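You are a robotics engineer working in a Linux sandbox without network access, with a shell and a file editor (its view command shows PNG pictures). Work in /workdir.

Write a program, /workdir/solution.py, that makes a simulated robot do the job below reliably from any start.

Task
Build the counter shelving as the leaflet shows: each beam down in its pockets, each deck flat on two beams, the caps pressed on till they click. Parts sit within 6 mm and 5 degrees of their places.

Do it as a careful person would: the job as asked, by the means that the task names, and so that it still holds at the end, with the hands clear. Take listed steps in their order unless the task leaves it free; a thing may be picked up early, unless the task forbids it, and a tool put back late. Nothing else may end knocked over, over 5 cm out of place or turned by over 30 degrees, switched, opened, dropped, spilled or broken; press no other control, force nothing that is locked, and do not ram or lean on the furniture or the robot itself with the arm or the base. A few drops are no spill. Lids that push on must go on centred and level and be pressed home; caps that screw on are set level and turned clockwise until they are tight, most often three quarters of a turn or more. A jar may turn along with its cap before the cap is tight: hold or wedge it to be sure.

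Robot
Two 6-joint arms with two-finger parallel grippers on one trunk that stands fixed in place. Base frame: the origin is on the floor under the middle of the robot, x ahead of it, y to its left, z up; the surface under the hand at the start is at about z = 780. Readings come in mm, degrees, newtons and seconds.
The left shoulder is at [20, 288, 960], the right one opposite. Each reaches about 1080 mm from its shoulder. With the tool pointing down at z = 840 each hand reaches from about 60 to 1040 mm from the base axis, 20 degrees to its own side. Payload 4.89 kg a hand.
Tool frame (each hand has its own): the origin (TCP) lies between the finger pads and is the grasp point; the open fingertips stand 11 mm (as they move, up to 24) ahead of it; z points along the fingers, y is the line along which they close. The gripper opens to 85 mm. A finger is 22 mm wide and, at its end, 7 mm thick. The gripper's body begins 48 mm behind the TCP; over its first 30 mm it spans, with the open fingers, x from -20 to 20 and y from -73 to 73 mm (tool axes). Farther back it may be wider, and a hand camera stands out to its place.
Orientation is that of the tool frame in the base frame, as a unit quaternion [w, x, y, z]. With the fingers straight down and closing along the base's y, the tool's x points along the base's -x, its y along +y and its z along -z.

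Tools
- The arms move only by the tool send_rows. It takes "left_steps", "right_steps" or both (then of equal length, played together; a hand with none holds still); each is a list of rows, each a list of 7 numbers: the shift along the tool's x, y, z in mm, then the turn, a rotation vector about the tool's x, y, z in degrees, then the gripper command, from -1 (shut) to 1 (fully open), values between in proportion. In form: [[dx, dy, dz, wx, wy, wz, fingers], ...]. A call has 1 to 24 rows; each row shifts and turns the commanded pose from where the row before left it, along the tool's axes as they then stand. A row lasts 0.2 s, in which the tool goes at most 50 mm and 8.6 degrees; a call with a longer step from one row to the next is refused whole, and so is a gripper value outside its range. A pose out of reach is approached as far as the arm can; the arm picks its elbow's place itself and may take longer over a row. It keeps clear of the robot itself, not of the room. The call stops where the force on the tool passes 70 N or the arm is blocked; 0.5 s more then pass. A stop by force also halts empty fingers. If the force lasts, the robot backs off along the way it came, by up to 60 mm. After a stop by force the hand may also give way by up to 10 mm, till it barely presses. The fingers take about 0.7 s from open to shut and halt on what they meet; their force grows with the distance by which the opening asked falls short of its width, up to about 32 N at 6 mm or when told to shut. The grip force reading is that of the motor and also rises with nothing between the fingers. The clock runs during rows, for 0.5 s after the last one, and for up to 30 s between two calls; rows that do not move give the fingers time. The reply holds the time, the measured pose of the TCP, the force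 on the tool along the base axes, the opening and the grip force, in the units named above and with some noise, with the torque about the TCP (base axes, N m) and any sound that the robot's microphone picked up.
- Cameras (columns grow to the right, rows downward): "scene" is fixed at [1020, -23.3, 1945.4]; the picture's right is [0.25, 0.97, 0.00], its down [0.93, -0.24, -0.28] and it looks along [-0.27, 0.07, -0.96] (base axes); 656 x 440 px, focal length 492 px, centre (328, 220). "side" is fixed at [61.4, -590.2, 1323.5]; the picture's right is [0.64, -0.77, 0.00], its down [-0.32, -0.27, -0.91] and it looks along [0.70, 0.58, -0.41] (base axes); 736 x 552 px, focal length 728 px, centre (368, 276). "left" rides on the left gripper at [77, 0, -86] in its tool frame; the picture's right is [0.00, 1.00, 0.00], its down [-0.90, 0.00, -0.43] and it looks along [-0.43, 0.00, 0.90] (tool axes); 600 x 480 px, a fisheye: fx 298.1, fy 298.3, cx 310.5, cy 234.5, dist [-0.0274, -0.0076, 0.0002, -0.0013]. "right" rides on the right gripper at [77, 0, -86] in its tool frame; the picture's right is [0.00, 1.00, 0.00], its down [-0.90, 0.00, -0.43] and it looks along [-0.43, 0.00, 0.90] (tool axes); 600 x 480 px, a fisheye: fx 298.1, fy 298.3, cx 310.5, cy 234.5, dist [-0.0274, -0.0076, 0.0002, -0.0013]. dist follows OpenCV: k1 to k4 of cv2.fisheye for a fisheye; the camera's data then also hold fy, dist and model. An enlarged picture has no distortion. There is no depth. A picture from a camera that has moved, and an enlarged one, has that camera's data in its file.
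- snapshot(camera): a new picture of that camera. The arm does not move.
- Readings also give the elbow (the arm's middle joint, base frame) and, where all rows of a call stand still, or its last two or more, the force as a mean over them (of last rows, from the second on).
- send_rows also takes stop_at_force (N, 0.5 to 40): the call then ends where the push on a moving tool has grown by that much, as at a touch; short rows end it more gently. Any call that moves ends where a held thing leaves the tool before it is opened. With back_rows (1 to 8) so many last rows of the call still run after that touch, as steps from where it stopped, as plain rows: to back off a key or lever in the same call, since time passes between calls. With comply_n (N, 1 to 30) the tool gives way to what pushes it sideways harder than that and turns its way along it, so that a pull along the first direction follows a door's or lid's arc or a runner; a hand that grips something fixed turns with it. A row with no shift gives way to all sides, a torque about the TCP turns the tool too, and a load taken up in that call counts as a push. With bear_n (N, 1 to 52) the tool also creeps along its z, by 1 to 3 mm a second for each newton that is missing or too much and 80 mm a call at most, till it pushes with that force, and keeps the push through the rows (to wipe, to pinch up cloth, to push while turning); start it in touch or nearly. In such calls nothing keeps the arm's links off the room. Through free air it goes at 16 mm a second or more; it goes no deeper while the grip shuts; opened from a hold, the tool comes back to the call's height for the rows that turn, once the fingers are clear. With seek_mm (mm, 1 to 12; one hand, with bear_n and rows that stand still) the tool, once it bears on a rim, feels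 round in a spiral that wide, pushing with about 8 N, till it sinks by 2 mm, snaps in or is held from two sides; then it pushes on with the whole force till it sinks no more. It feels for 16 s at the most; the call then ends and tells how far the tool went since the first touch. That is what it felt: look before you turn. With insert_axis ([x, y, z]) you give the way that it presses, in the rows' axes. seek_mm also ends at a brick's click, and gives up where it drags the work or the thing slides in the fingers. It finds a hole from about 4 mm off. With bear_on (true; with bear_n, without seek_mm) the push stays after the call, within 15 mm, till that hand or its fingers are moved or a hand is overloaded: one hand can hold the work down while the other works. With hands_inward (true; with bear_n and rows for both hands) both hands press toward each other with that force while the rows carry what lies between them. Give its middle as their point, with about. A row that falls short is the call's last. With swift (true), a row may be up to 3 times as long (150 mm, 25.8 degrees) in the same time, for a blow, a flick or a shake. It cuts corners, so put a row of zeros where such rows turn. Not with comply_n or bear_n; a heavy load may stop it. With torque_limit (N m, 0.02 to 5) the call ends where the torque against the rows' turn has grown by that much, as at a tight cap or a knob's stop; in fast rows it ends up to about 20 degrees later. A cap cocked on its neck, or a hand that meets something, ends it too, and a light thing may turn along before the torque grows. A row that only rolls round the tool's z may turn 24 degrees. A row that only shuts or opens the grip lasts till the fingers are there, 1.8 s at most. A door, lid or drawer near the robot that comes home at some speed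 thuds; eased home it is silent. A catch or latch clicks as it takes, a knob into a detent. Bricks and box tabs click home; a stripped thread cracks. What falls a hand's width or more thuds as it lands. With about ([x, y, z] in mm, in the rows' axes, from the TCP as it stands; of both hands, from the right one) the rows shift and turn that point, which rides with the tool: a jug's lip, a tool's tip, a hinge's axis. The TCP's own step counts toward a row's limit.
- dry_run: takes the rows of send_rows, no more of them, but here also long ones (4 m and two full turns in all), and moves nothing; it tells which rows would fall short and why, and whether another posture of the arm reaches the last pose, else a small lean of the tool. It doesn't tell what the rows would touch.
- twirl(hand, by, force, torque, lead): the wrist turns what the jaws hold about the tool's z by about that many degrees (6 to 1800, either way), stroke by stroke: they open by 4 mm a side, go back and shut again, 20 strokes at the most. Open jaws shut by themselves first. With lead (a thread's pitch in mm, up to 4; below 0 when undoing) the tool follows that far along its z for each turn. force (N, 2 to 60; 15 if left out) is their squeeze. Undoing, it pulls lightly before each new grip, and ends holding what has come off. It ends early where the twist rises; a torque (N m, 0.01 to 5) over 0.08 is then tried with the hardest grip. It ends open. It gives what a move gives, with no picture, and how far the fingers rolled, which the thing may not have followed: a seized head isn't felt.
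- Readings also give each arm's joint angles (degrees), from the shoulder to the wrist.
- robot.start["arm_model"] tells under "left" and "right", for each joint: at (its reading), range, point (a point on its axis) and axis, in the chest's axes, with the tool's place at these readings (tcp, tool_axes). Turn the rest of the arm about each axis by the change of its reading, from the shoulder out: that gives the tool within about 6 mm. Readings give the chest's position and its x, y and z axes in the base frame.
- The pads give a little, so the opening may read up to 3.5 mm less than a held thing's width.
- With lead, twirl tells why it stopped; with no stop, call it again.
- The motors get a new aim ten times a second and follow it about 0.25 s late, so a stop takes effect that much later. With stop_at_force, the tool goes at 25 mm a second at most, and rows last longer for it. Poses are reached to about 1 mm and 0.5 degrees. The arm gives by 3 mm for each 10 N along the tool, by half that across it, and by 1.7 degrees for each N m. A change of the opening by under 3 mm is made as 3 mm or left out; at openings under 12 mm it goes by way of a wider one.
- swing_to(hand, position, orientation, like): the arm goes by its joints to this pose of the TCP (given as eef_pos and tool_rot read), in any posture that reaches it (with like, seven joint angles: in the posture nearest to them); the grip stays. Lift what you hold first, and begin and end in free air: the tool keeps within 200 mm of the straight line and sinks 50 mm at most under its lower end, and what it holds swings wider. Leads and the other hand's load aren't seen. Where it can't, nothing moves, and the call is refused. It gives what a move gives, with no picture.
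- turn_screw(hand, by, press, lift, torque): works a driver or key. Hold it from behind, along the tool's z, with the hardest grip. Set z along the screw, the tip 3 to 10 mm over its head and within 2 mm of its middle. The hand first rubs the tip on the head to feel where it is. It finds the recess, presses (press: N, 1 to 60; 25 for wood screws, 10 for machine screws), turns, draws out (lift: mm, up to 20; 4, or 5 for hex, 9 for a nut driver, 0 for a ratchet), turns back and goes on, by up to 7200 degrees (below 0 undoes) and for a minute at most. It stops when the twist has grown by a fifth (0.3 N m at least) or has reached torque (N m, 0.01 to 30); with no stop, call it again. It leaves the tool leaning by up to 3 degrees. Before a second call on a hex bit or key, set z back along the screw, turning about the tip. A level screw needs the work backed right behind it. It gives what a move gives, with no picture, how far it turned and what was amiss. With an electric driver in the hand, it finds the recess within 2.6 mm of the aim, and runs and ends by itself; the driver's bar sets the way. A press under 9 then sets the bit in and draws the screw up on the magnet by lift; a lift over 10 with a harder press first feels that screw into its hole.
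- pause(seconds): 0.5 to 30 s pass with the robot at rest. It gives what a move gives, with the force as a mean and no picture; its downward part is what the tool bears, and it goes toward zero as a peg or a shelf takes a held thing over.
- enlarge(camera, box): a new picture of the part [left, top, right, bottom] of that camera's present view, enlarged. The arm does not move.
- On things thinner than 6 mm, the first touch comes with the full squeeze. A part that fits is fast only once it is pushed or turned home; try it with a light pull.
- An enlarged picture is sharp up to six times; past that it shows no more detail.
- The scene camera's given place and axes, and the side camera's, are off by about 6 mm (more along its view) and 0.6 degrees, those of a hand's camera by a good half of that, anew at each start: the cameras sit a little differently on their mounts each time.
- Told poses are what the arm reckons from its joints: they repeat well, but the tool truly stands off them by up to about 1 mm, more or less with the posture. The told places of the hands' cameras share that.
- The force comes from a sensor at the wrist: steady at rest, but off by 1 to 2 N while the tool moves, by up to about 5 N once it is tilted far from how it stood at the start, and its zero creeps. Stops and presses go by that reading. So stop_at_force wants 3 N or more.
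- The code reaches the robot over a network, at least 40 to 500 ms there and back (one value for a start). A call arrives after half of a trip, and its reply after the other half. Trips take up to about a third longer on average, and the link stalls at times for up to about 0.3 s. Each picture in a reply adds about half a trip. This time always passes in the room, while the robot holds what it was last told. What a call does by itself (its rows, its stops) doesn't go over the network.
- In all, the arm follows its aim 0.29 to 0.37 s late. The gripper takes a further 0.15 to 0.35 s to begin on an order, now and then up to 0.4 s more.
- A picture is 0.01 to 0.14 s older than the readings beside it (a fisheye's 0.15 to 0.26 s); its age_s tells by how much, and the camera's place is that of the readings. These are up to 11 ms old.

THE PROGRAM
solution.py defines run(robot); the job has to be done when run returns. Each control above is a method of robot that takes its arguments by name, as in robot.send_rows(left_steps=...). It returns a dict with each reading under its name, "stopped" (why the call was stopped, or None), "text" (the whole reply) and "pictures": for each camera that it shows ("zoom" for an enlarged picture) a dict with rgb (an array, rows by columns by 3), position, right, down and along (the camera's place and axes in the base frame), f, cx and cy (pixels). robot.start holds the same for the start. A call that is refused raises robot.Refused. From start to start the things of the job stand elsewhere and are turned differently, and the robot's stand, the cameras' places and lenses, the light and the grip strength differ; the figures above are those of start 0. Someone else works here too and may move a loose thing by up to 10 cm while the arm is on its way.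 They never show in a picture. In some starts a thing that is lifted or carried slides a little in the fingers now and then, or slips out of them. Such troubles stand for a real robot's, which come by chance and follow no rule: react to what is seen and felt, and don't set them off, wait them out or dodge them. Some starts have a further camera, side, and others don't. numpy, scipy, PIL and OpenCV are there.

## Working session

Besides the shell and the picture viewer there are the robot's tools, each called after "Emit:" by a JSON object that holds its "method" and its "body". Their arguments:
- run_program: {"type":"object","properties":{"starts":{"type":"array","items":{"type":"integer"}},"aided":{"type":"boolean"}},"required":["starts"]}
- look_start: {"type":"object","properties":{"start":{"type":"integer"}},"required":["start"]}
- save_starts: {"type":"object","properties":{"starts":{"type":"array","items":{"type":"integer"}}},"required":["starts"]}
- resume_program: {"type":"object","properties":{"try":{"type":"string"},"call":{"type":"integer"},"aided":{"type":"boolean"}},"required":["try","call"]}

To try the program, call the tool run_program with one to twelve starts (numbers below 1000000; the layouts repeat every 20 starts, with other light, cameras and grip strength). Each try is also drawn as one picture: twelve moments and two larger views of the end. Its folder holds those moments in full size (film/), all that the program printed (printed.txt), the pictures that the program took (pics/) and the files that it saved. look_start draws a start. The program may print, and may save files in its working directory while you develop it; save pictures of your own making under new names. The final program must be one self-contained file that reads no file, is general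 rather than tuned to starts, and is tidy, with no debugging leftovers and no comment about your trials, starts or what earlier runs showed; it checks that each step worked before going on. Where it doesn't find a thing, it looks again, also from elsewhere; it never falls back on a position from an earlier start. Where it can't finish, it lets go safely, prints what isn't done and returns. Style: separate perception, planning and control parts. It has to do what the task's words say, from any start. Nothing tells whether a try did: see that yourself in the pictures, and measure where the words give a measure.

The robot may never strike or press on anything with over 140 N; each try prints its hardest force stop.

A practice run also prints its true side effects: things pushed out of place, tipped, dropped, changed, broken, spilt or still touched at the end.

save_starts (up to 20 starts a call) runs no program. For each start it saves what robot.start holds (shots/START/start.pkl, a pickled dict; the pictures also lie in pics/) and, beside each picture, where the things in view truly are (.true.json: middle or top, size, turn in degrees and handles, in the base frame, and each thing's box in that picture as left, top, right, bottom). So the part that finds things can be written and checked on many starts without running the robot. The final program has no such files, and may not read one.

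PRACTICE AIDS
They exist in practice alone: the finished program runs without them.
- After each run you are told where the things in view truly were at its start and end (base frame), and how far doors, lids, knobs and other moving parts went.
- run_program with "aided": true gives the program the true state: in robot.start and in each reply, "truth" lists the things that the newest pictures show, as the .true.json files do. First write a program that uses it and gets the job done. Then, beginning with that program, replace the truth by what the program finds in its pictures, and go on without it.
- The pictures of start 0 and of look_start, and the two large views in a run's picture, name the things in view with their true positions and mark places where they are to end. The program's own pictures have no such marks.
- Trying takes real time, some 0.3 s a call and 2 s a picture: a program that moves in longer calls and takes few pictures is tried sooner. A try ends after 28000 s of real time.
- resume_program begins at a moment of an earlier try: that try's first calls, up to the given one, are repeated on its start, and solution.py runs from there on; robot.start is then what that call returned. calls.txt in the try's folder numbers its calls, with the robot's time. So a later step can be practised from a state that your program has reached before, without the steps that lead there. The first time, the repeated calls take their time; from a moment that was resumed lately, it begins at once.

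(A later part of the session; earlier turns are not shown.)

```bash
cd /workdir; cat src/h_plans.py
```

```text
# ---------------------------------------------------------------- planning: the scene and the places of the parts

TABLE = Shape("table", [block((BENCH_EDGE, 900), (-1300, 1300), (-400, -MAT_THICKNESS))])
TRUNK = Shape("trunk", [block((-200, 150), (-600, 600), (0, 830))])
ACROSS = rot(Z, 90)
LONGEST_LEVER = 70.0
COUNTS = {POST: 4, BEAM: 6, DECK: 3, CAP: 4}


def on_its_side(part):
    return part.shape is BEAM and abs(part.T[2, 2]) < 0.7


class Scene:
    """What is known of the bench: the fixtures, the loose parts and the parts already built in."""

    def __init__(self, tray, stand, base):
        self.tray, self.stand, self.base = tray, stand, base
        self.table = Thing(TABLE, pose((*tray.at[:2], TABLE_Z + MAT_THICKNESS), tray.T[:3, :3]))
        self.loose, self.built, self.clutter = [], {}, None
        self.failures, self.jams, self.unmoved, self.unclicked, self.drag_goals = [], [], [], [], {}
        self.stand_place, self.possible_stands = stand and stand.at, []

    def things(self, *without):
        every = [self.tray, self.stand, self.base, *self.loose, *self.built.values()]
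        return [thing for thing in every if thing and not any(thing is other for other in without)]

    def solids(self, *without):
        return Solids([self.table, Thing(TRUNK, np.eye(4)), *self.things(*without), *self.possible_stands], self.clutter)

    def gussets(self):
        return Solids([Thing(GUSSETS, self.stand.T)] if self.stand else [])

    def open_slots(self, *shapes):
        """The empty slots of the leaflet's first unfinished step, or of the first that takes one of these shapes."""
        steps = ([slot for slot in step if slot not in self.built and slot.shape in (shapes or COUNTS)] for step in leaflet())
        return next(filter(None, steps), [])

    def sits_in(self, part, slot):
        return part.shape is slot.shape and math.dist(part.at, self.seat(slot)[:3, 3]) < 25

    def spare_front_beam(self):
        """A beam that lies on its side only goes in at the front. If no other is left for the rear, the front one is given up for it."""
        slot, *others = self.open_slots()
        beams = [part for part in self.loose if part.shape is BEAM]
        if slot.shape is BEAM and slot.i > 0 and not others and beams and all(map(on_its_side, beams)):
            self.loose.append(self.built.pop(Slot(BEAM, -1, 0, slot.level)))
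            return self.loose[-1:]
        return []

    def failure_cost(self, T):
        """Grows with each time that the hand has failed near this pose."""
        return sum(25 for distance, angle in (gap(T, F) for F in self.failures) if distance < 18 and angle < 22)

    def jam_cost(self, place, way):
        """Grows with each time that a part near this place wouldn't be pushed this way."""
        return sum(30 for jam, pushed in self.jams if math.dist(jam, place) < 20 and angle_between(pushed, way) < 25)

    def inland(self, points):
        """How far the foremost of some points lies behind the bench's front edge."""
        return apply(inv(self.table.T), points)[..., 0].min() - BENCH_EDGE

    def on_mat(self, points):
        return Solids.distances(Thing(MATS, self.tray.T).planes(), points * (1, 1, 0) + (TABLE_Z + 4) * Z).min(1) <= 0

    def level_under(self, points):
        """Height of the mat or the table under points, or None if they aren't all well within one of them."""
        around = padded(points, 6)
        on_mat = self.on_mat(around)
        if self.inland(around) < 20 or on_mat.any() != on_mat.all():
            return None
        return TABLE_Z + MAT_THICKNESS * on_mat.all()

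    def floats(self, part, *without):
        """Whether nothing that is known would bear a part in this pose."""
        return self.solids(*without).clearance(part.spheres() - (0, 0, 4, 0), 1) > -0.5

    def shelving(self):
        return [self.base, *self.built.values()]

    def move_tray(self, T):
        change = T @ inv(self.tray.T)
        for thing in [self.tray, *(part for part in self.loose if self.level_under(part.at) != TABLE_Z)]:
            thing.T = change @ thing.T

    def move_shelving(self, T):
        change = T @ inv(self.base.T)
        for thing in self.shelving():
            thing.T = change @ thing.T

    def posts_of(self, slot):
        """The standing posts that carry what goes into a slot, by their own slots."""
        return {other: post for other, post in self.built.items() if other.shape is POST and slot.shape is not POST
                and slot.i in (0, other.i) and slot.j in (0, other.j)}

    def seat(self, slot):
        """The pose of a slot, with the lean that its posts have."""
        local, posts = slot.local, self.posts_of(slot)
        if posts:
            up = (slot.local[2, 3] - POST_LENGTH / 2) * Z
            leans = np.array([apply(inv(self.base.T) @ post.T, up) - apply(other.local, up) for other, post in posts.items()])
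            skew = 0.0 if slot.j else -np.mean(leans[:, 0] * [other.j for other in posts]) / SOCKET_Y
            local = pose(local[:3, 3] + leans.mean(0), rot(Z, math.degrees(skew)) @ local[:3, :3])
        return self.base.T @ local


class Slot:
    """The place of one part in the shelving. i tells front (-1) or rear (1), j right (-1) or left (1)."""

    def __init__(self, shape, i=0, j=0, level=0):
        self.shape, self.i, self.j, self.level = shape, i, j, level
        floor = POCKET_FLOOR + level * LEVEL_PITCH
        height = {POST: POST_LENGTH / 2, BEAM: floor + BEAM_HEIGHT / 2, DECK: floor + BEAM_HEIGHT,
                  CAP: POST_LENGTH + CAP_ROOF - CAP_HEIGHT / 2}[shape]
        self.local = pose((i * SOCKET_X, j * SOCKET_Y, height), ACROSS)

    def __eq__(self, other):
        return str(self) == str(other)

    def __hash__(self):
        return hash(str(self))

    def __str__(self):
        words = [("front", "", "rear")[self.i + 1], ("right", "", "left")[self.j + 1], self.shape.kind]
        return " ".join(word for word in words if word) + (f" of level {self.level + 1}" if self.shape in (BEAM, DECK) else "")

    def routes(self):
        """Ways in, as shifts from the seat in the base plate's axes: from free air, over a hover, to the seat."""
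        top = POST_LENGTH + 35 - self.local[2, 3]
        if self.shape is POST:
            return [[75 * Z, 41 * Z, 0 * Z]]
        if self.shape is DECK:
            return [[top * Z, 16 * Z, 0 * Z]]
        if self.shape is CAP:
            return [[65 * Z, 24 * Z, 0 * Z]]
        inward, over = -self.i * X, 26 * Z
        return [[36 * inward + max(top, 50) * Z, 36 * inward + over, 15 * inward + over, over, 0 * Z],
                [-70 * inward + over, -15 * inward + over, over, 0 * Z]]


def leaflet():
    """The steps in the leaflet's order; the slots of one step may be filled in any order."""
    corners = [(1, 1), (1, -1), (-1, 1), (-1, -1)]
    steps = [[Slot(POST, i, j) for i, j in corners]]
    for level in range(3):
        steps += [[Slot(BEAM, i, 0, level) for i in (1, -1)], [Slot(DECK, 0, 0, level)]]
    return steps + [[Slot(CAP, i, j) for i, j in corners]]


# ---------------------------------------------------------------- planning: grasps

class Grasp:
    """A tool pose in a part's frame. A skew grasp turns the part as the fingers shut, to end as held."""

    def __init__(self, T, width, cost, spot, held=None, opening=None):
        self.T, self.width, self.cost, self.spot = T, width, cost, spot
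        self.held = inv(T) if held is None else held
        self.opening = opening or width + 16

    def firm(self, part):
        """Whether the fingers can hold the part against its weight without letting it swing."""
        return part.shape is not POST or np.linalg.norm(part.T[:2, :3] @ self.spot) < LONGEST_LEVER

    def skewed(self, axis, degrees):
        about = pose(self.spot) @ pose(rotation=rot(axis, degrees)) @ pose(-self.spot)
        opening = self.opening + 24 * math.tan(math.radians(abs(degrees)))
        return Grasp(about @ self.T, self.width, self.cost + 10 + abs(degrees), self.spot, self.held, opening)


def held_grasp(arm):
    """The grasp that a hand has on its load, as last seen."""
    return Grasp(inv(arm.load.T), round(arm.width + 1), 0.0, None)


def pinches(closing, width, approaches, spots, bites, tilts, cost=0.0):
    """Grasps whose pads reach a bite (mm) beyond a spot, for each tilt in the plane of the pads."""
    for approach, spot, bite, tilt, roll in itertools.product(approaches, spots, bites, tilts, (1, -1)):
        z = rot(closing, tilt) @ approach
        tip = spot + (bite - 11 * abs(math.sin(math.radians(tilt)))) * approach
        yield Grasp(pose(tip - fingertip(width) * z, axes_zy(z, roll * closing)), width,
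                    cost + 0.6 * (max(bites) - bite) + 0.15 * min(np.linalg.norm(spot), 80) + 0.03 * abs(tilt), spot)


def both(*values):
    return sorted({sign * value for value in values for sign in (1, -1)})


@functools.lru_cache(None)
def grasps_of(shape):
    if shape is POST:
        spots, tilts = [z * Z for z in (-116, -100, -84, -28, -19, -10, 47, 56, 65, 117)], both(0, 15, 30, 42, 54)
        grasps = [*pinches(X, 20, (Y, -Y), spots, (5, 10), tilts),
                  *pinches(Y, 14, (X, -X), spots + [z * Z for z in (-55, 0, 20, 95)], (3, 9), tilts),
                  *pinches(Y, 14, [-Z], [125 * Z], [30], both(0, 15, 30, 45))]
    elif shape is BEAM:
        spots = [x * X for x in both(0, 12, 24, 45, 70)]
        grasps = [*pinches(Y, 8, [-Z], spots, (1, 7), both(0, 12, 24, 40)),
                  *pinches(Y, 8, [Z], spots, (1, 7), both(0, 24)),
                  *pinches(Z, 22, (Y, -Y), spots, (2.5, 7), both(0, 12, 24), 10)]
    elif shape is DECK:
        grasps = [*pinches(X, 5, [-Z], [y * Y + 17 * Z for y in both(0, 12, 24)], [9], both(0, 10, 20, 32, 45, 56))]
    else:
        tilts = both(0, 15, 30, 45)
        grasps = [*pinches(Y, 20, (Z, -Z), [0 * Z], [5], tilts), *pinches(Y, 20, (X, -X), [0 * Z], (3, 9), tilts),
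                  *pinches(X, 26, (Z, -Z), [0 * Z], [5], tilts, 2), *pinches(X, 26, (Y, -Y), [0 * Z], [6], tilts, 2),
                  *pinches(Z, 18, (X, -X, Y, -Y), [0 * Z], [6], tilts, 8)]
    own = Solids([Thing(shape, np.eye(4))])
    return [g for g in grasps if own.clearance(moved(g.T, hand_spheres(g.width + 4))) > 1.2]


@functools.lru_cache(None)
def skew_grasps_of(shape):
    skews = []
    if shape is POST:
        skews = [g.skewed(axis, degrees) for g in grasps_of(shape) for degrees in both(15) if abs(g.spot[2]) < LONGEST_LEVER
                 for axis in (Z, np.cross(Z, g.T[:3, 1]))]
    elif shape is BEAM:
        skews = [g.skewed(X, degrees) for g in grasps_of(shape) for degrees in both(18, 34) if abs(g.spot[0]) < 50]
    elif shape is DECK:
        skews = [g.skewed(Z, degrees) for g in grasps_of(shape) for degrees in both(14, 28, 42) if g.T[2, 2] > -0.9]
    own = Solids([Thing(shape, np.eye(4))])
    return [g for g in skews if own.clearance(moved(g.T, hand_spheres(round(g.opening)))) > 2.5]


SIGHTS = {POST: [(0, 0, -132)], BEAM: [(s * 98, 0, -14) for s in (-1, 1)],
          DECK: [(s * 84, t * 40, -8) for s in (-1, 1) for t in (-1, 1)], CAP: [(0, 0, -22)]}


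@functools.lru_cache(None)
def sight_cost(shape, grasp):
    """Nothing if the hand's camera sees where the held part meets its seat."""
    points = apply(grasp.held, SIGHTS[shape])
    local = apply(inv(CAMERA_MOUNT), points)
    off = np.degrees(np.arctan2(np.linalg.norm(local[:, :2] * (0.8, 1), axis=1), local[:, 2]))
    off[Solids([Thing(hand_shape(grasp.width), np.eye(4))]).hide(CAMERA_MOUNT[:3, 3], points)] = 90
    return float(np.clip(2 * (off.min() - 36), 0, 20))


class Pick:
    """A way to take a part: the arm, the grasp, the fingers' opening, and the tool's ways to it and out with it.

    A part that is wedged isn't lifted, but only pulled free."""

    def __init__(self, arm, part, grasp, opening, cost):
        self.arm, self.part, self.grasp, self.opening, self.cost = arm, part, grasp, opening, cost
        self.back = self.lifts = self.pull = None

    @property
    def T(self):
        return self.part.T @ self.grasp.T


class Placing:
    """A way to put a held part down: the part's poses along the route, and the slot if it has one."""

    def __init__(self, poses, cost, slot=None):
        self.poses, self.cost, self.slot = poses, cost, slot


def comfort_cost(q, kinematics):
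    """Grows as a posture nears a joint's end, the stretched elbow or the wrist's dead point."""
    margin = np.minimum(q - kinematics.LOW, kinematics.HIGH - q)
    margin[4] = min(margin[4], q[4] - 14)
    return float(np.maximum(12 - margin, 0).sum())


def room_cost(room):
    return 1.5 * max(7 - room, 0) + 4 * max(2.5 - room, 0) if room > 0.5 else math.inf


# The ways in which a part may be laid down, and its height then. A beam that is held upside down is let fall on its side.
RESTING = {POST: [(rot(X, s * 90), 7.0) for s in (1, -1)] + [(rot(Y, s * 90), 22.0) for s in (1, -1)],
           BEAM: [(np.eye(3), 11.0)] + [(rot(X, s * roll), height) for roll, height in ((90, 4.0), (148, 11.5)) for s in (1, -1)],
           DECK: [(np.eye(3), DECK_CLEAT)],
           CAP: [(np.eye(3), 9.0)] + [(rot(axis, s * 90), height) for axis, height in ((X, 10.0), (Y, 13.0)) for s in (1, -1)]}


class Planner:
    """Chooses grasps and routes for one part among the other things of the scene."""

    def __init__(self, scene, part, arms):
        self.scene, self.part, self.arms = scene, part, arms
        self.slots = [slot for slot in scene.open_slots(part.shape) if not any(scene.sits_in(other, slot) for other in scene.loose if other is not part)]
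        self.solids, self.fixed = scene.solids(part), scene.solids(part, *scene.loose)
        self.near = Solids([t for t in scene.things(part) if t is not scene.tray] + [Thing(FITTINGS, scene.tray.T)], scene.clutter)
        self.floor = Solids([scene.table, Thing(MATS, scene.tray.T)])
        self.insertions = {}

    def supposing(self, T):
        """The same planner, were the part to lie at another pose."""
        other = copy.copy(self)
        other.part = Thing(self.part.shape, T)
        return other

    def space(self, arm, opening, load=None):
        return Space(arm.kinematics, self.solids, arm.parked_other, opening, load)

    def hand(self, opening):
        return hand_spheres(round(opening))

    def hand_room(self, T, opening):
        """The hand's clearance, where a finger's width over the table is as good as plenty."""
        hand = moved(T, self.hand(opening))
        low = self.floor.clearance(hand, 10)
        return min(self.near.clearance(hand, 10), 10 if low > 1 else low - 1)

    def reachable(self, grasps):
        """Yields a pick for each grasp that an arm can reach and shut."""
        for grasp in grasps:
            T = self.part.T @ grasp.T
            if T[2, 2] > 0.1 or T[2, 3] - 100 * T[2, 2] < TABLE_Z + 40 or not grasp.firm(self.part):
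                continue
            postures = [(arm, arm.kinematics.posture(T)) for arm in self.arms]
            postures = [(arm, q) for arm, q in postures if q is not None]
            shut = self.hand_room(T, grasp.width) if postures else -1
            if shut > 0.5:
                cost, opening = min((room_cost(min(shut, self.hand_room(T, grasp.opening - less))) + 1.5 * less, grasp.opening - less)
                                    for less in (0, 8))
                cost += grasp.cost + 8 * max(0.6 + T[2, 2], 0) + self.scene.failure_cost(T)
                yield from (Pick(arm, self.part, grasp, opening, cost + comfort_cost(q, arm.kinematics)) for arm, q in postures if cost < 1e3)

    def picks(self, grasps):
        return sorted(self.reachable(grasps), key=lambda pick: pick.cost)

    def complete(self, pick):
        """Finds the way to the grasp and the way out with the part. Tells whether there are such."""
        if pick.lifts is None:
            space, T = self.space(pick.arm, pick.opening), pick.T
            within = np.eye(3) - np.outer(T[:3, 1], T[:3, 1])
            ways = [unit(within @ side - T[:3, 2]) for side in (0 * Z, Z, 0.6 * T[:3, 0], -0.6 * T[:3, 0])]
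            backs = (far * way for far in (70, 35) for way in ways)
            pick.back = next((back for back in backs if self.passable(space, [T, shifted(T, back)], pick.opening, 0.5)), None)
            pick.lifts = [] if pick.back is None else self.way_out(pick, self.solids)
            if pick.back is not None and not pick.lifts:
                pick.lifts, pick.cost = self.way_out(pick, self.fixed), pick.cost + 40
        return bool(pick.lifts)

    def passable(self, space, poses, opening, need):
        """Whether the arm can follow straight lines through tool poses with that much room for the hand."""
        for A, B in zip(poses, poses[1:]):
            postures = space.line(A, B, 12.0)
            if postures is None or min(space.arm_room(q) for q in postures[::3] + postures[-1:]) < 3:
                return False
            if any(self.hand_room(blend(A, B, t), opening) < need for t in np.linspace(0, 1, len(postures))):
                return False
        return True

    def way_out(self, pick, obstacles):
        """Tool poses that bring the part from where it lies, past the obstacles, into free air."""
        T, grasp = pick.T, pick.grasp
        load = Thing(self.part.shape, grasp.held)
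        space, body = self.space(pick.arm, grasp.width, load), moved(T, load.spheres())
        need, clutter = min(obstacles.gaps(body).min(), 0) - 1.0, self.scene.clutter
        berth = np.minimum(clutter.gaps(self.part.spheres()), 12) - 4
        if need < -9:
            return []

        @functools.lru_cache(None)
        def clear(a, b, wary):
            shifts = np.linspace((*a, 0), (*b, 0), 2 + int(math.dist(a, b) / 8))[:0:-1]
            return all((not wary or (clutter.gaps(body + shift) > berth).all()) and obstacles.gaps(body + shift, 5).min() > need for shift in shifts)

        home = unit((pick.arm.shoulder - T[:3, 3]) * (1, 1, 0))
        along = (T @ grasp.held)[:3, :3] @ LENGTHS.get(self.part.shape, X)
        along = along * np.sign(along @ (T[:3, 3] - (T @ grasp.held)[:3, 3] - 100 * T[:3, 2]))
        routes = [[60 * Z], [15 * Z, 60 * Z + 25 * home], [10 * Z, 50 * Z + 60 * home]]
        if self.part.shape is not POST and self.scene.inland(self.part.at) < 60:
            # What lies near the bench's edge is taken last and lifted away from it, lest it fall off.
            routes, pick.cost = [[12 * Z, 60 * Z + 70 * X], *routes], pick.cost + 8
        for slot in (slot for slot in self.slots if self.scene.sits_in(self.part, slot)):
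            routes = [[self.scene.base.T[:3, :3] @ shift for shift in route[-2::-1]] for route in slot.routes()] + routes
        for far in (30, 70, 120, 180, 250):
            for way in (along, home, -Y, Y, unit(home - Y), unit(home + Y)):
                routes += [[up * Z, up * Z + far * way, 60 * Z + far * way + 20 * home] for up in (4, 18, 45)]
        # The clutter's bounds reach well above it, so as a last resort the part goes straight up through them.
        for route, wary in [*((route, True) for route in routes), ([70 * Z], False), ([110 * Z], False)]:
            poses, corners = [shifted(T, shift) for shift in route], [(0, 0, 0), *map(tuple, route)]
            if all(clear(a, b, wary) for a, b in zip(corners, corners[1:])) and space.load_room(poses[-1], 10) > 8 \
                    and self.passable(space, [T, *poses], grasp.width, 0.3):
                pick.cost += 0.04 * np.linalg.norm(route[-1]) + 20 * (not wary)
                return poses
        return []

    def placing(self, arm, grasp, poses, cost, slot=None, leeway=0.0):
        """The placing through these poses of the part, if hand and arm have room for it, less a leeway; else None."""
        tools, opening = [P @ inv(grasp.held) for P in poses], grasp.width + 12
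        space = self.space(arm, opening)
        q = space.posture(tools[-1])
        room = -1 if q is None else self.hand_room(tools[-1], opening) + leeway
        if room < 1 or not self.passable(space, tools, grasp.width, (2.0 if slot else 0.5) - leeway):
            return None
        if not self.passable(space, [tools[-1], tools[-1] @ pose(-30 * Z)], opening, 1 - leeway):
            return None
        return Placing(poses, cost + room_cost(room) + comfort_cost(q, arm.kinematics) + self.scene.failure_cost(tools[-1]), slot)

    def insertion(self, arm, grasp):
        """The best way to build the part in with this grasp, or None."""
        if (arm, grasp) not in self.insertions:
            found = []
            for rank, slot in enumerate(self.slots):
                seat = self.scene.seat(slot)
                for symmetry, route in itertools.product(slot.shape.symmetries, slot.routes()):
                    poses = [shifted(seat, self.scene.base.T[:3, :3] @ shift) @ symmetry for shift in route]
                    found.append(self.placing(arm, grasp, poses, (20 if slot.shape is BEAM else 7) * rank + sight_cost(slot.shape, grasp), slot))
            self.insertions[arm, grasp] = min(filter(None, found), key=lambda placing: placing.cost, default=None)
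        return self.insertions[arm, grasp]

    def direct(self, grasps, limit=np.inf):
        """The best pick whose grasp also builds the part in, with the cost of both, or None."""
        best = None
        for pick in self.picks(grasps):
            if pick.cost + sight_cost(self.part.shape, pick.grasp) < limit:
                placing = self.insertion(pick.arm, pick.grasp)
                if placing and pick.cost + placing.cost < limit and self.complete(pick) and pick.cost + placing.cost < limit:
                    best, limit = pick, pick.cost + placing.cost
        return best and (limit, best)

    def free_places(self):
        """The poses in which the part can rest elsewhere: first those with much room around, the nearest first."""
        shape, shelving, found = self.part.shape, Solids(self.scene.shelving()), []
        middle = self.scene.tray.at[1]
        for spot in sheet((560, 940), (middle - 700, middle + 700), 45):
            if self.near.clearance(np.array([[*spot[:2], TABLE_Z + 16, 6.0]])) < 8:
                continue
            for (R, height), yaw in itertools.product(RESTING[shape], range(0, 360, 30)):
                T = pose(spot + height * Z, rot(Z, yaw) @ R)
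                level = self.scene.level_under(apply(T, shape.solids[0]))
                if level:
                    body = moved(shifted(T, level * Z), shape.spheres[::3])
                    room = min(self.near.clearance(body, 26), shelving.clearance(body, 78) / 3)
                    if room > 9:
                        found.append((np.linalg.norm((spot - self.part.at)[:2]) - 25 * room + 15 * height, shifted(T, level * Z)))
        return [T for _, T in sorted(found, key=lambda place: place[0])]

    def put_downs(self, arm, grasp, drop=0.0):
        """Yields ways to lay the part down with this grasp."""
        placings = (self.placing(arm, grasp, [shifted(T, 45 * Z), shifted(T, drop * Z)], 0.0) for T in self.free_places)
        return (placing for placing in placings if placing and placing.cost < 15)

    def staging(self, arm, grasp):
        """The put-down after which the part is best taken again to be built in, or None."""
        best, lowest = None, np.inf
        for count, placing in enumerate(itertools.islice(self.put_downs(arm, grasp), 0, 200, 5)):
            plan = self.supposing(placing.poses[-1]).direct(grasps_of(self.part.shape), min(lowest, 70))
            cost = plan[0] if plan else 100 - 20 * placing.poses[-1][2, 2]
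            if cost < lowest:
                best, lowest = placing, cost
            if lowest < 25 + 2 * count:
                break
        return best or next(self.put_downs(arm, grasp, 6.0), None)

    def removal(self, grasps):
        """The best pick after which the part can be laid down elsewhere, with its cost, or None."""
        picks = (pick for pick in self.picks(grasps)[:50] if any(self.put_downs(pick.arm, pick.grasp)) and self.complete(pick))
        return min(((pick.cost, pick) for pick in itertools.islice(picks, 5)), key=lambda option: option[0], default=None)
```

```bash
cd /workdir; cat src/h_shifts.py
```

```text
# ---------------------------------------------------------------- planning: drawing a part within reach

PRESS_SPOTS = {POST: [z * Z for z in both(0, 25, 50, 75, 95, 112)], BEAM: [x * X for x in both(0, 35, 70)], CAP: [0 * Z], DECK: []}
PUSH_SPOTS = {POST: [z * Z for z in both(0, 38, 75, 113)], BEAM: [x * X for x in both(0, 70)], CAP: [0 * Z],
              DECK: [(0, y, 20) for y in both(0, 24)] + [(x, y, 2) for x in both(0, 55) for y in both(28)]}
POCKET_SPOTS = [(x, 0, z + LEVEL_PITCH * k) for x in both(17) for z in (-62, -50) for k in range(3)]
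END_SPOTS = [(x, 0, z) for x in both(5) for z in both(118)]
GYRATION = {POST: 110.0, BEAM: 80.0, DECK: 70.0, CAP: 12.0}
FINGERTIP_CORNERS = np.vstack([box(11, 6.6, (fingertip(0),) * 2), box(7.5, 12.5, (fingertip(0) - 6,) * 2)])
DECK_CLEATS = np.array([(*spot[:2], -3.5, 3.5) for spot in sheet((-66, 66), (-33, 33), 16.5)])
DRAG_STEP = 15.0


class Drag:
    """A way to move a part along with the hand's tip, pressed on its top or set against its side."""

    def __init__(self, arm, part, tools, end, pressed, goals):
        self.arm, self.part, self.tools, self.end, self.pressed, self.goals, self.cost = arm, part, tools, end, pressed, goals, 0.0


def trailed(part, contact, step, count):
    """Yields the poses of a part that is drawn along by one point, step by step."""
    T, local = part.T, apply(inv(part.T), contact)
    for _ in range(count):
        point = apply(T, local)
        lever = (point - T[:3, 3]) * (1, 1, 0)
        turn = math.degrees(np.cross(lever, step)[2] / (GYRATION[part.shape] ** 2 + lever @ lever))
        T = pose(point + step, rot(Z, turn)) @ pose(-point) @ T
        yield T


def settled(part):
    """A part as it lies once it has been drawn clear: a beam that leans on something sinks flat."""
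    if part.shape is not BEAM or abs(part.T[2, 2]) > 0.9:
        return part
    along = unit(part.T[:3, 0] * (1, 1, 0))
    T = pose(part.at, axes_zy(np.cross(along, np.sign(part.T[2, 1]) * Z), np.sign(part.T[2, 1]) * Z))
    return Thing(BEAM, shifted(T, (part.corners()[:, 2].min() + 4 - part.at[2]) * Z))


class DragPlanner(Planner):
    """Finds how the shut fingertips can draw a part that no grasp can lift toward a place where one can."""

    tips, presses = FINGERTIP_CORNERS, True

    def marks(self, T):
        corners = self.part.shape.solids[0]
        return apply(T, corners[[0, 7]])[:, :2].ravel()

    def goals(self, poses):
        """The marks of poses, and a toll for lying far out."""
        return np.array([self.marks(T) for T in poses]), np.array([0.8 * max(T[0, 3] - 960, 0) for T in poses])

    def remaining(self, T, goals):
        marks, tolls = goals
        return np.sort(np.linalg.norm(marks - self.marks(T), axis=1) / math.sqrt(2) + tolls)[:4].mean()

    def blocked(self, obstacles):
        """A test of whether the part, moved to another pose, runs into the obstacles or nears the clutter or the bench's edge."""
        spheres, clutter = self.part.shape.spheres[::1 + len(self.part.shape.spheres) // 90], self.scene.clutter
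        slope = np.ptp(np.sort(apply(self.part.T, self.part.shape.solids[0])[:, 2])[:4])
        if self.part.shape is DECK:
            # A deck's plate slides over the mat's edge, but its cleats don't unless they are on it already.
            spheres = np.vstack([spheres, DECK_CLEATS])
            slope *= self.scene.on_mat(apply(self.part.T, DECK_CLEATS[:, :3] * 0.85)).any()
        start = moved(self.part.T, spheres)
        rise = (slope > 3) * min(slope, MAT_THICKNESS) * Z
        least, berth = np.minimum(obstacles.gaps(start), 0) - 3, np.minimum(clutter.gaps(start), 25) - 5
        brink = min(self.scene.inland(self.part.corners()) - 1, 30)
        return lambda T: self.scene.inland(Thing(self.part.shape, T).corners()) < brink \
            or (obstacles.gaps(moved(shifted(T, rise), spheres)) < least).any() or (clutter.gaps(moved(T, spheres)) < berth).any()

    def handy_poses(self, side):
        """The nearest poses to its left (1) or right (-1) from which the part can be lifted with ease."""
        part, blocked = settled(self.part), self.blocked(self.fixed)
        grasps = [g for g in grasps_of(part.shape) if (part.T @ g.T)[2, 2] < -0.5 and g.firm(part)]
        grasps = sorted(grasps, key=lambda g: g.cost)[:90]
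        middle = part.at + max(TABLE_Z - part.corners()[:, 2].min(), 0) * Z
        poses = [pose(middle + self.scene.table.T[:3, :3] @ (shift * (1, side, 1)), rot(Z, yaw) @ part.T[:3, :3])
                 for shift in sheet((-320, 160), (0, 440), 40) for yaw in range(-120, 121, 20)]
        poses.sort(key=lambda T: self.remaining(part.T, self.goals([T])))

        def handy(T):
            shares = np.linspace(1, 0, 2 + int(gap(part.T, T)[0] / 10), endpoint=False)
            if blocked(T) or blocked(shifted(T, 45 * Z)) or any(blocked(blend(part.T, T, t)) for t in (0.5, 0.25, *shares)):
                return False
            if self.fixed.clearance(Thing(part.shape, T).spheres() + (0, 0, 5, 0), 3) < 2:
                return False
            there = self.supposing(T)
            easy = (pick for pick in there.reachable(grasps) if pick.cost - pick.grasp.cost < 3 and self.hand_room(shifted(pick.T, 40 * Z), pick.opening) > 9)
            return any(there.complete(pick) and len(pick.lifts) < 3 for pick in itertools.islice(easy, 3))

        return list(itertools.islice(filter(handy, poses[:1200]), 12))

    def contacts(self, fine):
        """The points of the part's surface that it may be taken by, each with the way into the surface."""
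        part, found = self.part, {}
        level = [sign * unit(axis * (1, 1, 0)) for axis in part.T[:3, :3].T if abs(axis[2]) < 0.5 for sign in (1, -1)]
        down = [-Z] * self.presses
        rays = [*itertools.product(PRESS_SPOTS[part.shape], down), *itertools.product(PUSH_SPOTS[part.shape], level)]
        if fine and part.shape is POST:
            lengthwise = [way for way in level if abs(way @ part.T[:3, 2]) > 0.7]
            rays += [*itertools.product(POCKET_SPOTS + END_SPOTS, down), *itertools.product(POCKET_SPOTS, lengthwise)]
        for spot, way in rays:
            outside = apply(part.T, spot) - 35 * way
            depth = Solids([part]).entry(outside, way[None])[0]
            if depth < 35 and self.scene.inland(outside + depth * way) > 3:
                found[tuple(np.round(np.r_[(outside + depth * way) / 8, way]))] = outside + depth * way, way
        return list(found.values())

    def attitudes(self, bearing, way, fine):
        """Ways to hold the tool for a contact that lies at this bearing from the shoulder, each with its cost."""
        choices = (range(-100, 101, 5), (13, 18, 23, 28, 35, 44, 55), both(0, 25, 50, 70, 90)) if fine else \
            (range(-90, 91, 15), (18, 27, 38, 52, 70), both(15, 45, 75))
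        for swing, pitch, roll in itertools.product(*choices):
            yield 0.1 * (abs(roll) + abs(pitch - 45)), rot(Z, bearing + swing) @ rot(Y, pitch + 90) @ rot(Z, roll + 180)

    def touches(self, arm, contact, way, fine):
        """Tool poses that set the tip on a point of the surface, each with its cost and the pose just before it."""
        outward, own, pressed, hand = contact - arm.shoulder, Solids([self.part]), way[2] < 0, self.hand(0)
        front = hand[spatial.distance.cdist(hand[:, :3], self.tips).min(1) < 62]
        for cost, R in self.attitudes(math.degrees(math.atan2(outward[1], outward[0])), way, fine):
            tips = self.tips @ R.T
            T = before = pose(contact - tips[tips[:, 2].argmin()] - 3.0 * (not pressed) * Z, R)
            if arm.kinematics.posture(T) is None or self.hand_room(shifted(T, -20 * way), 0) < -15:
                continue
            if not pressed:
                backs = np.arange(0, 50, 4.0)
                gaps = own.gaps((moved(T, front) - backs[:, None, None] * np.r_[way, 0]).reshape(-1, 4)).reshape(len(backs), -1).min(1)
                T, before = (shifted(T, -backs[np.argmax(gaps > least)] * way) for least in (-1.0, 4.0))
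            q = arm.kinematics.posture(before)
            room = -1 if q is None or q[2] < 10 else self.hand_room(before, 0)
            if room > 2 and own.clearance(moved(before, hand), 5) > (-1.5 if pressed else 3.5) and self.space(arm, 0).arm_room(q) > 4:
                yield cost + 2 * room_cost(room) + comfort_cost(q, arm.kinematics) + self.scene.failure_cost(before), arm, before, T

    def ploughing(self):
        """What it costs to move the part from one pose to the next, for shoving other parts, above all away from the arms."""
        others = Solids([other for other in self.scene.loose if other is not self.part])
        spheres = self.part.shape.spheres[::1 + len(self.part.shape.spheres) // 90]
        least = np.minimum(others.gaps(moved(self.part.T, spheres)), 4) - 2
        outward = unit(min(((self.part.at - arm.shoulder) * (1, 1, 0) for arm in self.arms), key=np.linalg.norm))

        def toll(before, after):
            shoving = spheres[others.gaps(moved(after, spheres)) < least, :3]
            return 6 + 4 * max(((apply(after, shoving) - apply(before, shoving)) @ outward).max(), 0) if len(shoving) else 0
        return toll

    def snagging(self):
        """How much nearer than is safe the part comes, in another pose, to the gussets: the light stand goes along with what catches on them."""
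        gussets, spheres, rise = self.scene.gussets(), self.part.shape.spheres, max(TABLE_Z - self.part.corners()[:, 2].min(), 0) * Z
        least = np.minimum(gussets.gaps(moved(shifted(self.part.T, rise), spheres)), 7) - 1
        return lambda T: max((least - gussets.gaps(moved(shifted(T, rise), spheres))).max(), 0)

    def strokes(self, contact, way, goals):
        """Straight draws of one point that bring the part nearer to the goals: the cost, step, count and end pose."""
        blocked, ploughing, snagging = self.blocked(self.fixed), self.ploughing(), self.snagging()
        start = self.remaining(self.part.T, goals)
        for bearing in range(0, 360, 15):
            step, toll, best, before = DRAG_STEP * rot(Z, bearing) @ self.scene.table.T[:3, 0], 0.0, 5.0, self.part.T
            lever = (contact - self.part.at) @ unit(step)
            # What is moved from behind may swerve, so that isn't done along the bench's edge.
            if lever < -5 and step[0] < DRAG_STEP / 2 and self.scene.inland(self.part.corners()) < 30:
                continue
            for count, T in enumerate(trailed(self.part, contact, step, 14), 1):
                gain = start - self.remaining(T, goals)
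                glancing = not way[2] and angle_between(T[:3, :3] @ self.part.T[:3, :3].T @ way, step) > 33
                if gain < best - 25 or glancing or blocked(T):
                    break
                toll, before = toll + ploughing(before, T) + 2 * snagging(T) ** 2 + 0.01 * max(-lever, 0), T
                if gain - toll > best:
                    best = gain - toll
                    yield 0.7 * start - best * (0.75 if way[2] else 1) + self.scene.jam_cost(self.part.at, step), step, count, T

    def unwedging(self):
        """For a post that is pinched between the tray's holders: the pick that pulls it free lengthwise, with its cost."""
        part, fittings = self.part, Solids([Thing(FITTINGS, self.scene.tray.T)])

        def room(shift):
            return fittings.clearance(moved(shifted(part.T, shift), part.shape.spheres))

        if part.shape is not POST or abs(part.T[2, 2]) > 0.3 or not -4 < max(room(d * part.T[:3, 0] + 3 * Z) for d in range(-4, 5)) < 0.3:
            return None
        pulls = (sign * far * unit(part.T[:3, 2] * (1, 1, 0)) for far in range(6, 60, 2) for sign in (1, -1))
        pull = next((pull for pull in pulls if room(pull) > 4), None)
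        for pick in self.picks(grasps_of(POST)) if pull is not None else ():
            self.complete(pick)
            if pick.back is not None and self.passable(self.space(pick.arm, pick.opening), [pick.T, shifted(pick.T, pull)], pick.opening, 1):
                pick.pull, pick.lifts = pull, []
                return pick.cost + 45, pick
        return None

    def new_goals(self):
        stand, sides = self.scene.stand, (1, -1)
        if self.scene.gussets().clearance(self.part.spheres()) < 15 and stand.T[2, 2] < 0.5:
            # No hand can follow a part through the toppled stand, so it has to come out at the nearer end.
            sides = [math.copysign(1, apply(inv(stand.T), self.part.at)[1])]
        return [self.goals(poses) for poses in map(self.handy_poses, sides) if poses]

    def sidestep(self):
        """For a part that is caught under a gusset of the toppled stand: the draw to where the gusset is higher, or None."""
        caught = self.scene.gussets().clearance(self.part.spheres()) < 6
        plan = caught and self.drag_toward([self.goals([shifted(self.part.T, 40 * self.scene.stand.T[:3, 2] * (1, 1, 0))])], True)
        if plan:
            plan[1].goals = None
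        return plan

    def drag(self, fine=False, mover=None):
        """The draw that gains most, with its cost, or None. It keeps to the goals of the last one while that gains."""
        mover, earlier = mover or self, self.scene.drag_goals.get(self.part)
        return earlier and mover.drag_toward([earlier], fine) or mover.drag_toward(self.new_goals, fine)

    def drag_toward(self, choices, fine):
        options = []
        for contact, way in self.contacts(fine) if choices else ():
            strokes = [(cost, goals, *rest) for goals in choices for cost, *rest in self.strokes(contact, way, goals)]
            touches = sorted((touch for arm in self.arms if strokes for touch in self.touches(arm, contact, way, fine)), key=lambda touch: touch[0])
            options += [(0.6 * awkward + cost, way[2] < 0, *touch, *stroke)
                        for cost, *stroke in strokes for awkward, *touch in touches[:4] + touches[4::1 + len(touches) // 8]]
        for cost, pressed, arm, before, T, goals, step, count, end in sorted(options, key=lambda option: option[0]):
            # At the limit of reach, what is pushed farther off can't be fetched back.
            if fine and not pressed and step @ (T[:3, 3] - arm.shoulder) > 0 and self.remaining(end, goals) > 60:
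                continue
            tools = [before] + [shifted(T, k * step) for k in range(1, count + 1)]
            q = arm.kinematics.posture(tools[-1])
            if q is not None and q[2] > 10 and self.hand_room(tools[-1], 0) > 2 \
                    and self.passable(self.space(arm, 0), [shifted(before, 12 * Z), before, tools[-1], shifted(tools[-1], 12 * Z)], 0, 2):
                return cost, Drag(arm, self.part, tools, end, pressed, goals)
        return None


class HookPlanner(DragPlanner):
    """Finds how the far end of a held beam can draw a part that lies beyond the fingertips."""

    presses = False

    def __init__(self, scene, part, arm, held):
        super().__init__(scene, part, [arm])
        end = math.copysign(1, held[:3, 0] @ held[:3, 3])
        self.length, self.tips = end * held[:3, 0], apply(held, block((98.5 * end,) * 2, (-1.5, 1.5), (-11, 8)))
        self.spheres = np.vstack([hand_spheres(8), moved(held, BEAM.spheres)])

    def hand(self, opening):
        return self.spheres

    def attitudes(self, bearing, way, fine):
        """A beam that slopes too little rides over the part, and one pushed edgewise swings in the fingers."""
        for swing, pitch, roll in itertools.product(range(-105, 106, 15), (22, 36, 50, 70), range(0, 360, 30)):
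            R = rot(Z, bearing + swing) @ rot(Y, pitch + 90) @ rot(Z, roll) @ axes_zy(self.length, Y).T
            along = R @ self.length
            if angle_between(along, -way) > 35:
                yield 25 * abs(unit(np.cross(along, way)) @ R[:, 1]) + 15 * max(-along @ way, 0), R


HOOK_GRASPS = [grasp for end in (1, -1) for grasp in pinches(Y, 8, [-Z], [72 * end * X], [8], [end * tilt for tilt in (15, 38, 58)])]


# ---------------------------------------------------------------- planning: the next move

def next_move(scene, arms, parts):
    """What is best done next with one of these parts: a pick to build it in or to lay it elsewhere, or a drag; or None."""
    planners = [DragPlanner(scene, part, arms) for part in parts]

    def direct(planner):
        # Beams that lie on their side suit only some of the slots, so they are used when they can be.
        plan = planner.direct(grasps_of(planner.part.shape))
        return plan and (plan[0] - 43 * on_its_side(planner.part), plan[1])

    def removal(planner):
        shape = planner.part.shape
        plan = planner.removal(grasps_of(shape)) or planner.removal(skew_grasps_of(shape))
        return plan and (plan[0] + 45, plan[1])

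    def drag(planner):
        plan = planner.drag()
        return plan and (90 + 0.01 * plan[0] + 16 * scene.unmoved.count(planner.part), plan[1])

    pulls = {planner: planner.unwedging() for planner in planners}
    planners = [planner for planner in planners if not pulls[planner]]
    cost, move = min(filter(None, pulls.values()), key=lambda plan: plan[0], default=(np.inf, None))
    for kind, least in ((direct, 0), (removal, 50), (drag, 95)):
        if cost > least:
            cost, move = min([(cost, move), *filter(None, map(kind, planners))], key=lambda plan: plan[0])
    if move:
        move.cost = cost
    return move


def hook_pick(scene, arms, part):
    """The best pick of a beam by its end with which the part can then be drawn nearer, or None."""
    planner, drags, best = DragPlanner(scene, part, arms), {}, (np.inf, None)
    for fetcher in (Planner(scene, beam, arms) for beam in scene.loose if beam.shape is BEAM):
        for pick in fetcher.picks(HOOK_GRASPS):
            hold = pick.arm, *np.round(pick.grasp.held[:3, 3])
            if hold not in drags:
                drags[hold] = planner.drag(True, HookPlanner(scene, part, pick.arm, pick.grasp.held))
            if drags[hold] and drags[hold][0] + pick.cost < best[0] and fetcher.complete(pick):
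                best = drags[hold][0] + pick.cost, pick
    return best[1]


def in_the_way(scene, parts):
    """The other loose parts that lie close to these."""
    wanted = Solids(parts)
    return [other for other in scene.loose if other not in parts and wanted.clearance(other.spheres()) < 25]


def stand_push(scene, arms):
    """The push on one of its ends that takes the stand back to its place, if it has been carried off; else None."""
    stand = scene.stand
    off = (stand.at - scene.stand_place) @ stand.T[:3, 1] if scene.stand_place is not None else 0.0
    if abs(off) < 20:
        return None
    planner, way = DragPlanner(scene, stand, arms), -math.copysign(1, off) * unit(stand.T[:3, 1] * (1, 1, 0))
    spots = [R @ (x, math.copysign(STAND_HALF_WIDTH, off), 1) for R in (np.eye(3), STAND_FOLD) for x in (50, 90, 130)]
    touches = [touch for spot in apply(stand.T, spots) for arm in arms for touch in planner.touches(arm, spot, way, False)]
    for _, arm, before, T in sorted(touches, key=lambda touch: touch[0]):
        tools = [before, shifted(T, abs(off) * way)]
        if planner.passable(planner.space(arm, 0), [shifted(before, -25 * way), *tools], 0, 5):
            return Drag(arm, stand, tools, shifted(stand.T, abs(off) * way), False, None)
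    return None


def fingertip_press(scene, arms, point):
    """The arm and the tool pose that best set the shut fingertips on a point from above, or None."""
    options = []
    for arm, yaw in itertools.product(arms, range(0, 360, 30)):
        T = pose(point + fingertip(0) * Z, rot(Z, yaw) @ rot(Y, 180))
        q, above = arm.kinematics.posture(T), arm.kinematics.posture(shifted(T, 9 * Z))
        if q is not None and above is not None and Space(arm.kinematics, scene.solids(), arm.parked_other, 0).room(above) > 5:
            options.append((comfort_cost(q, arm.kinematics) + 0.01 * sweep(arm.resting, q) + scene.failure_cost(T), arm, T))
    return min(options, key=lambda option: option[0])[1:] if options else None


def tray_hold(scene, arm, point, way):
    """The tool pose with which a hand best holds the tray down against a pull on a point, or None."""
    spots = [spot for spot in apply(scene.tray.T, sheet((-40, 260), (-420, 420), 20)) if scene.level_under(spot) == TABLE_Z + MAT_THICKNESS]
    spots.sort(key=lambda spot: np.linalg.norm(np.cross(spot - point, unit(way))) + 0.1 * math.dist(spot, point))
    return next((press[1] for press in (fingertip_press(scene, [arm], spot) for spot in spots) if press), None)
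```

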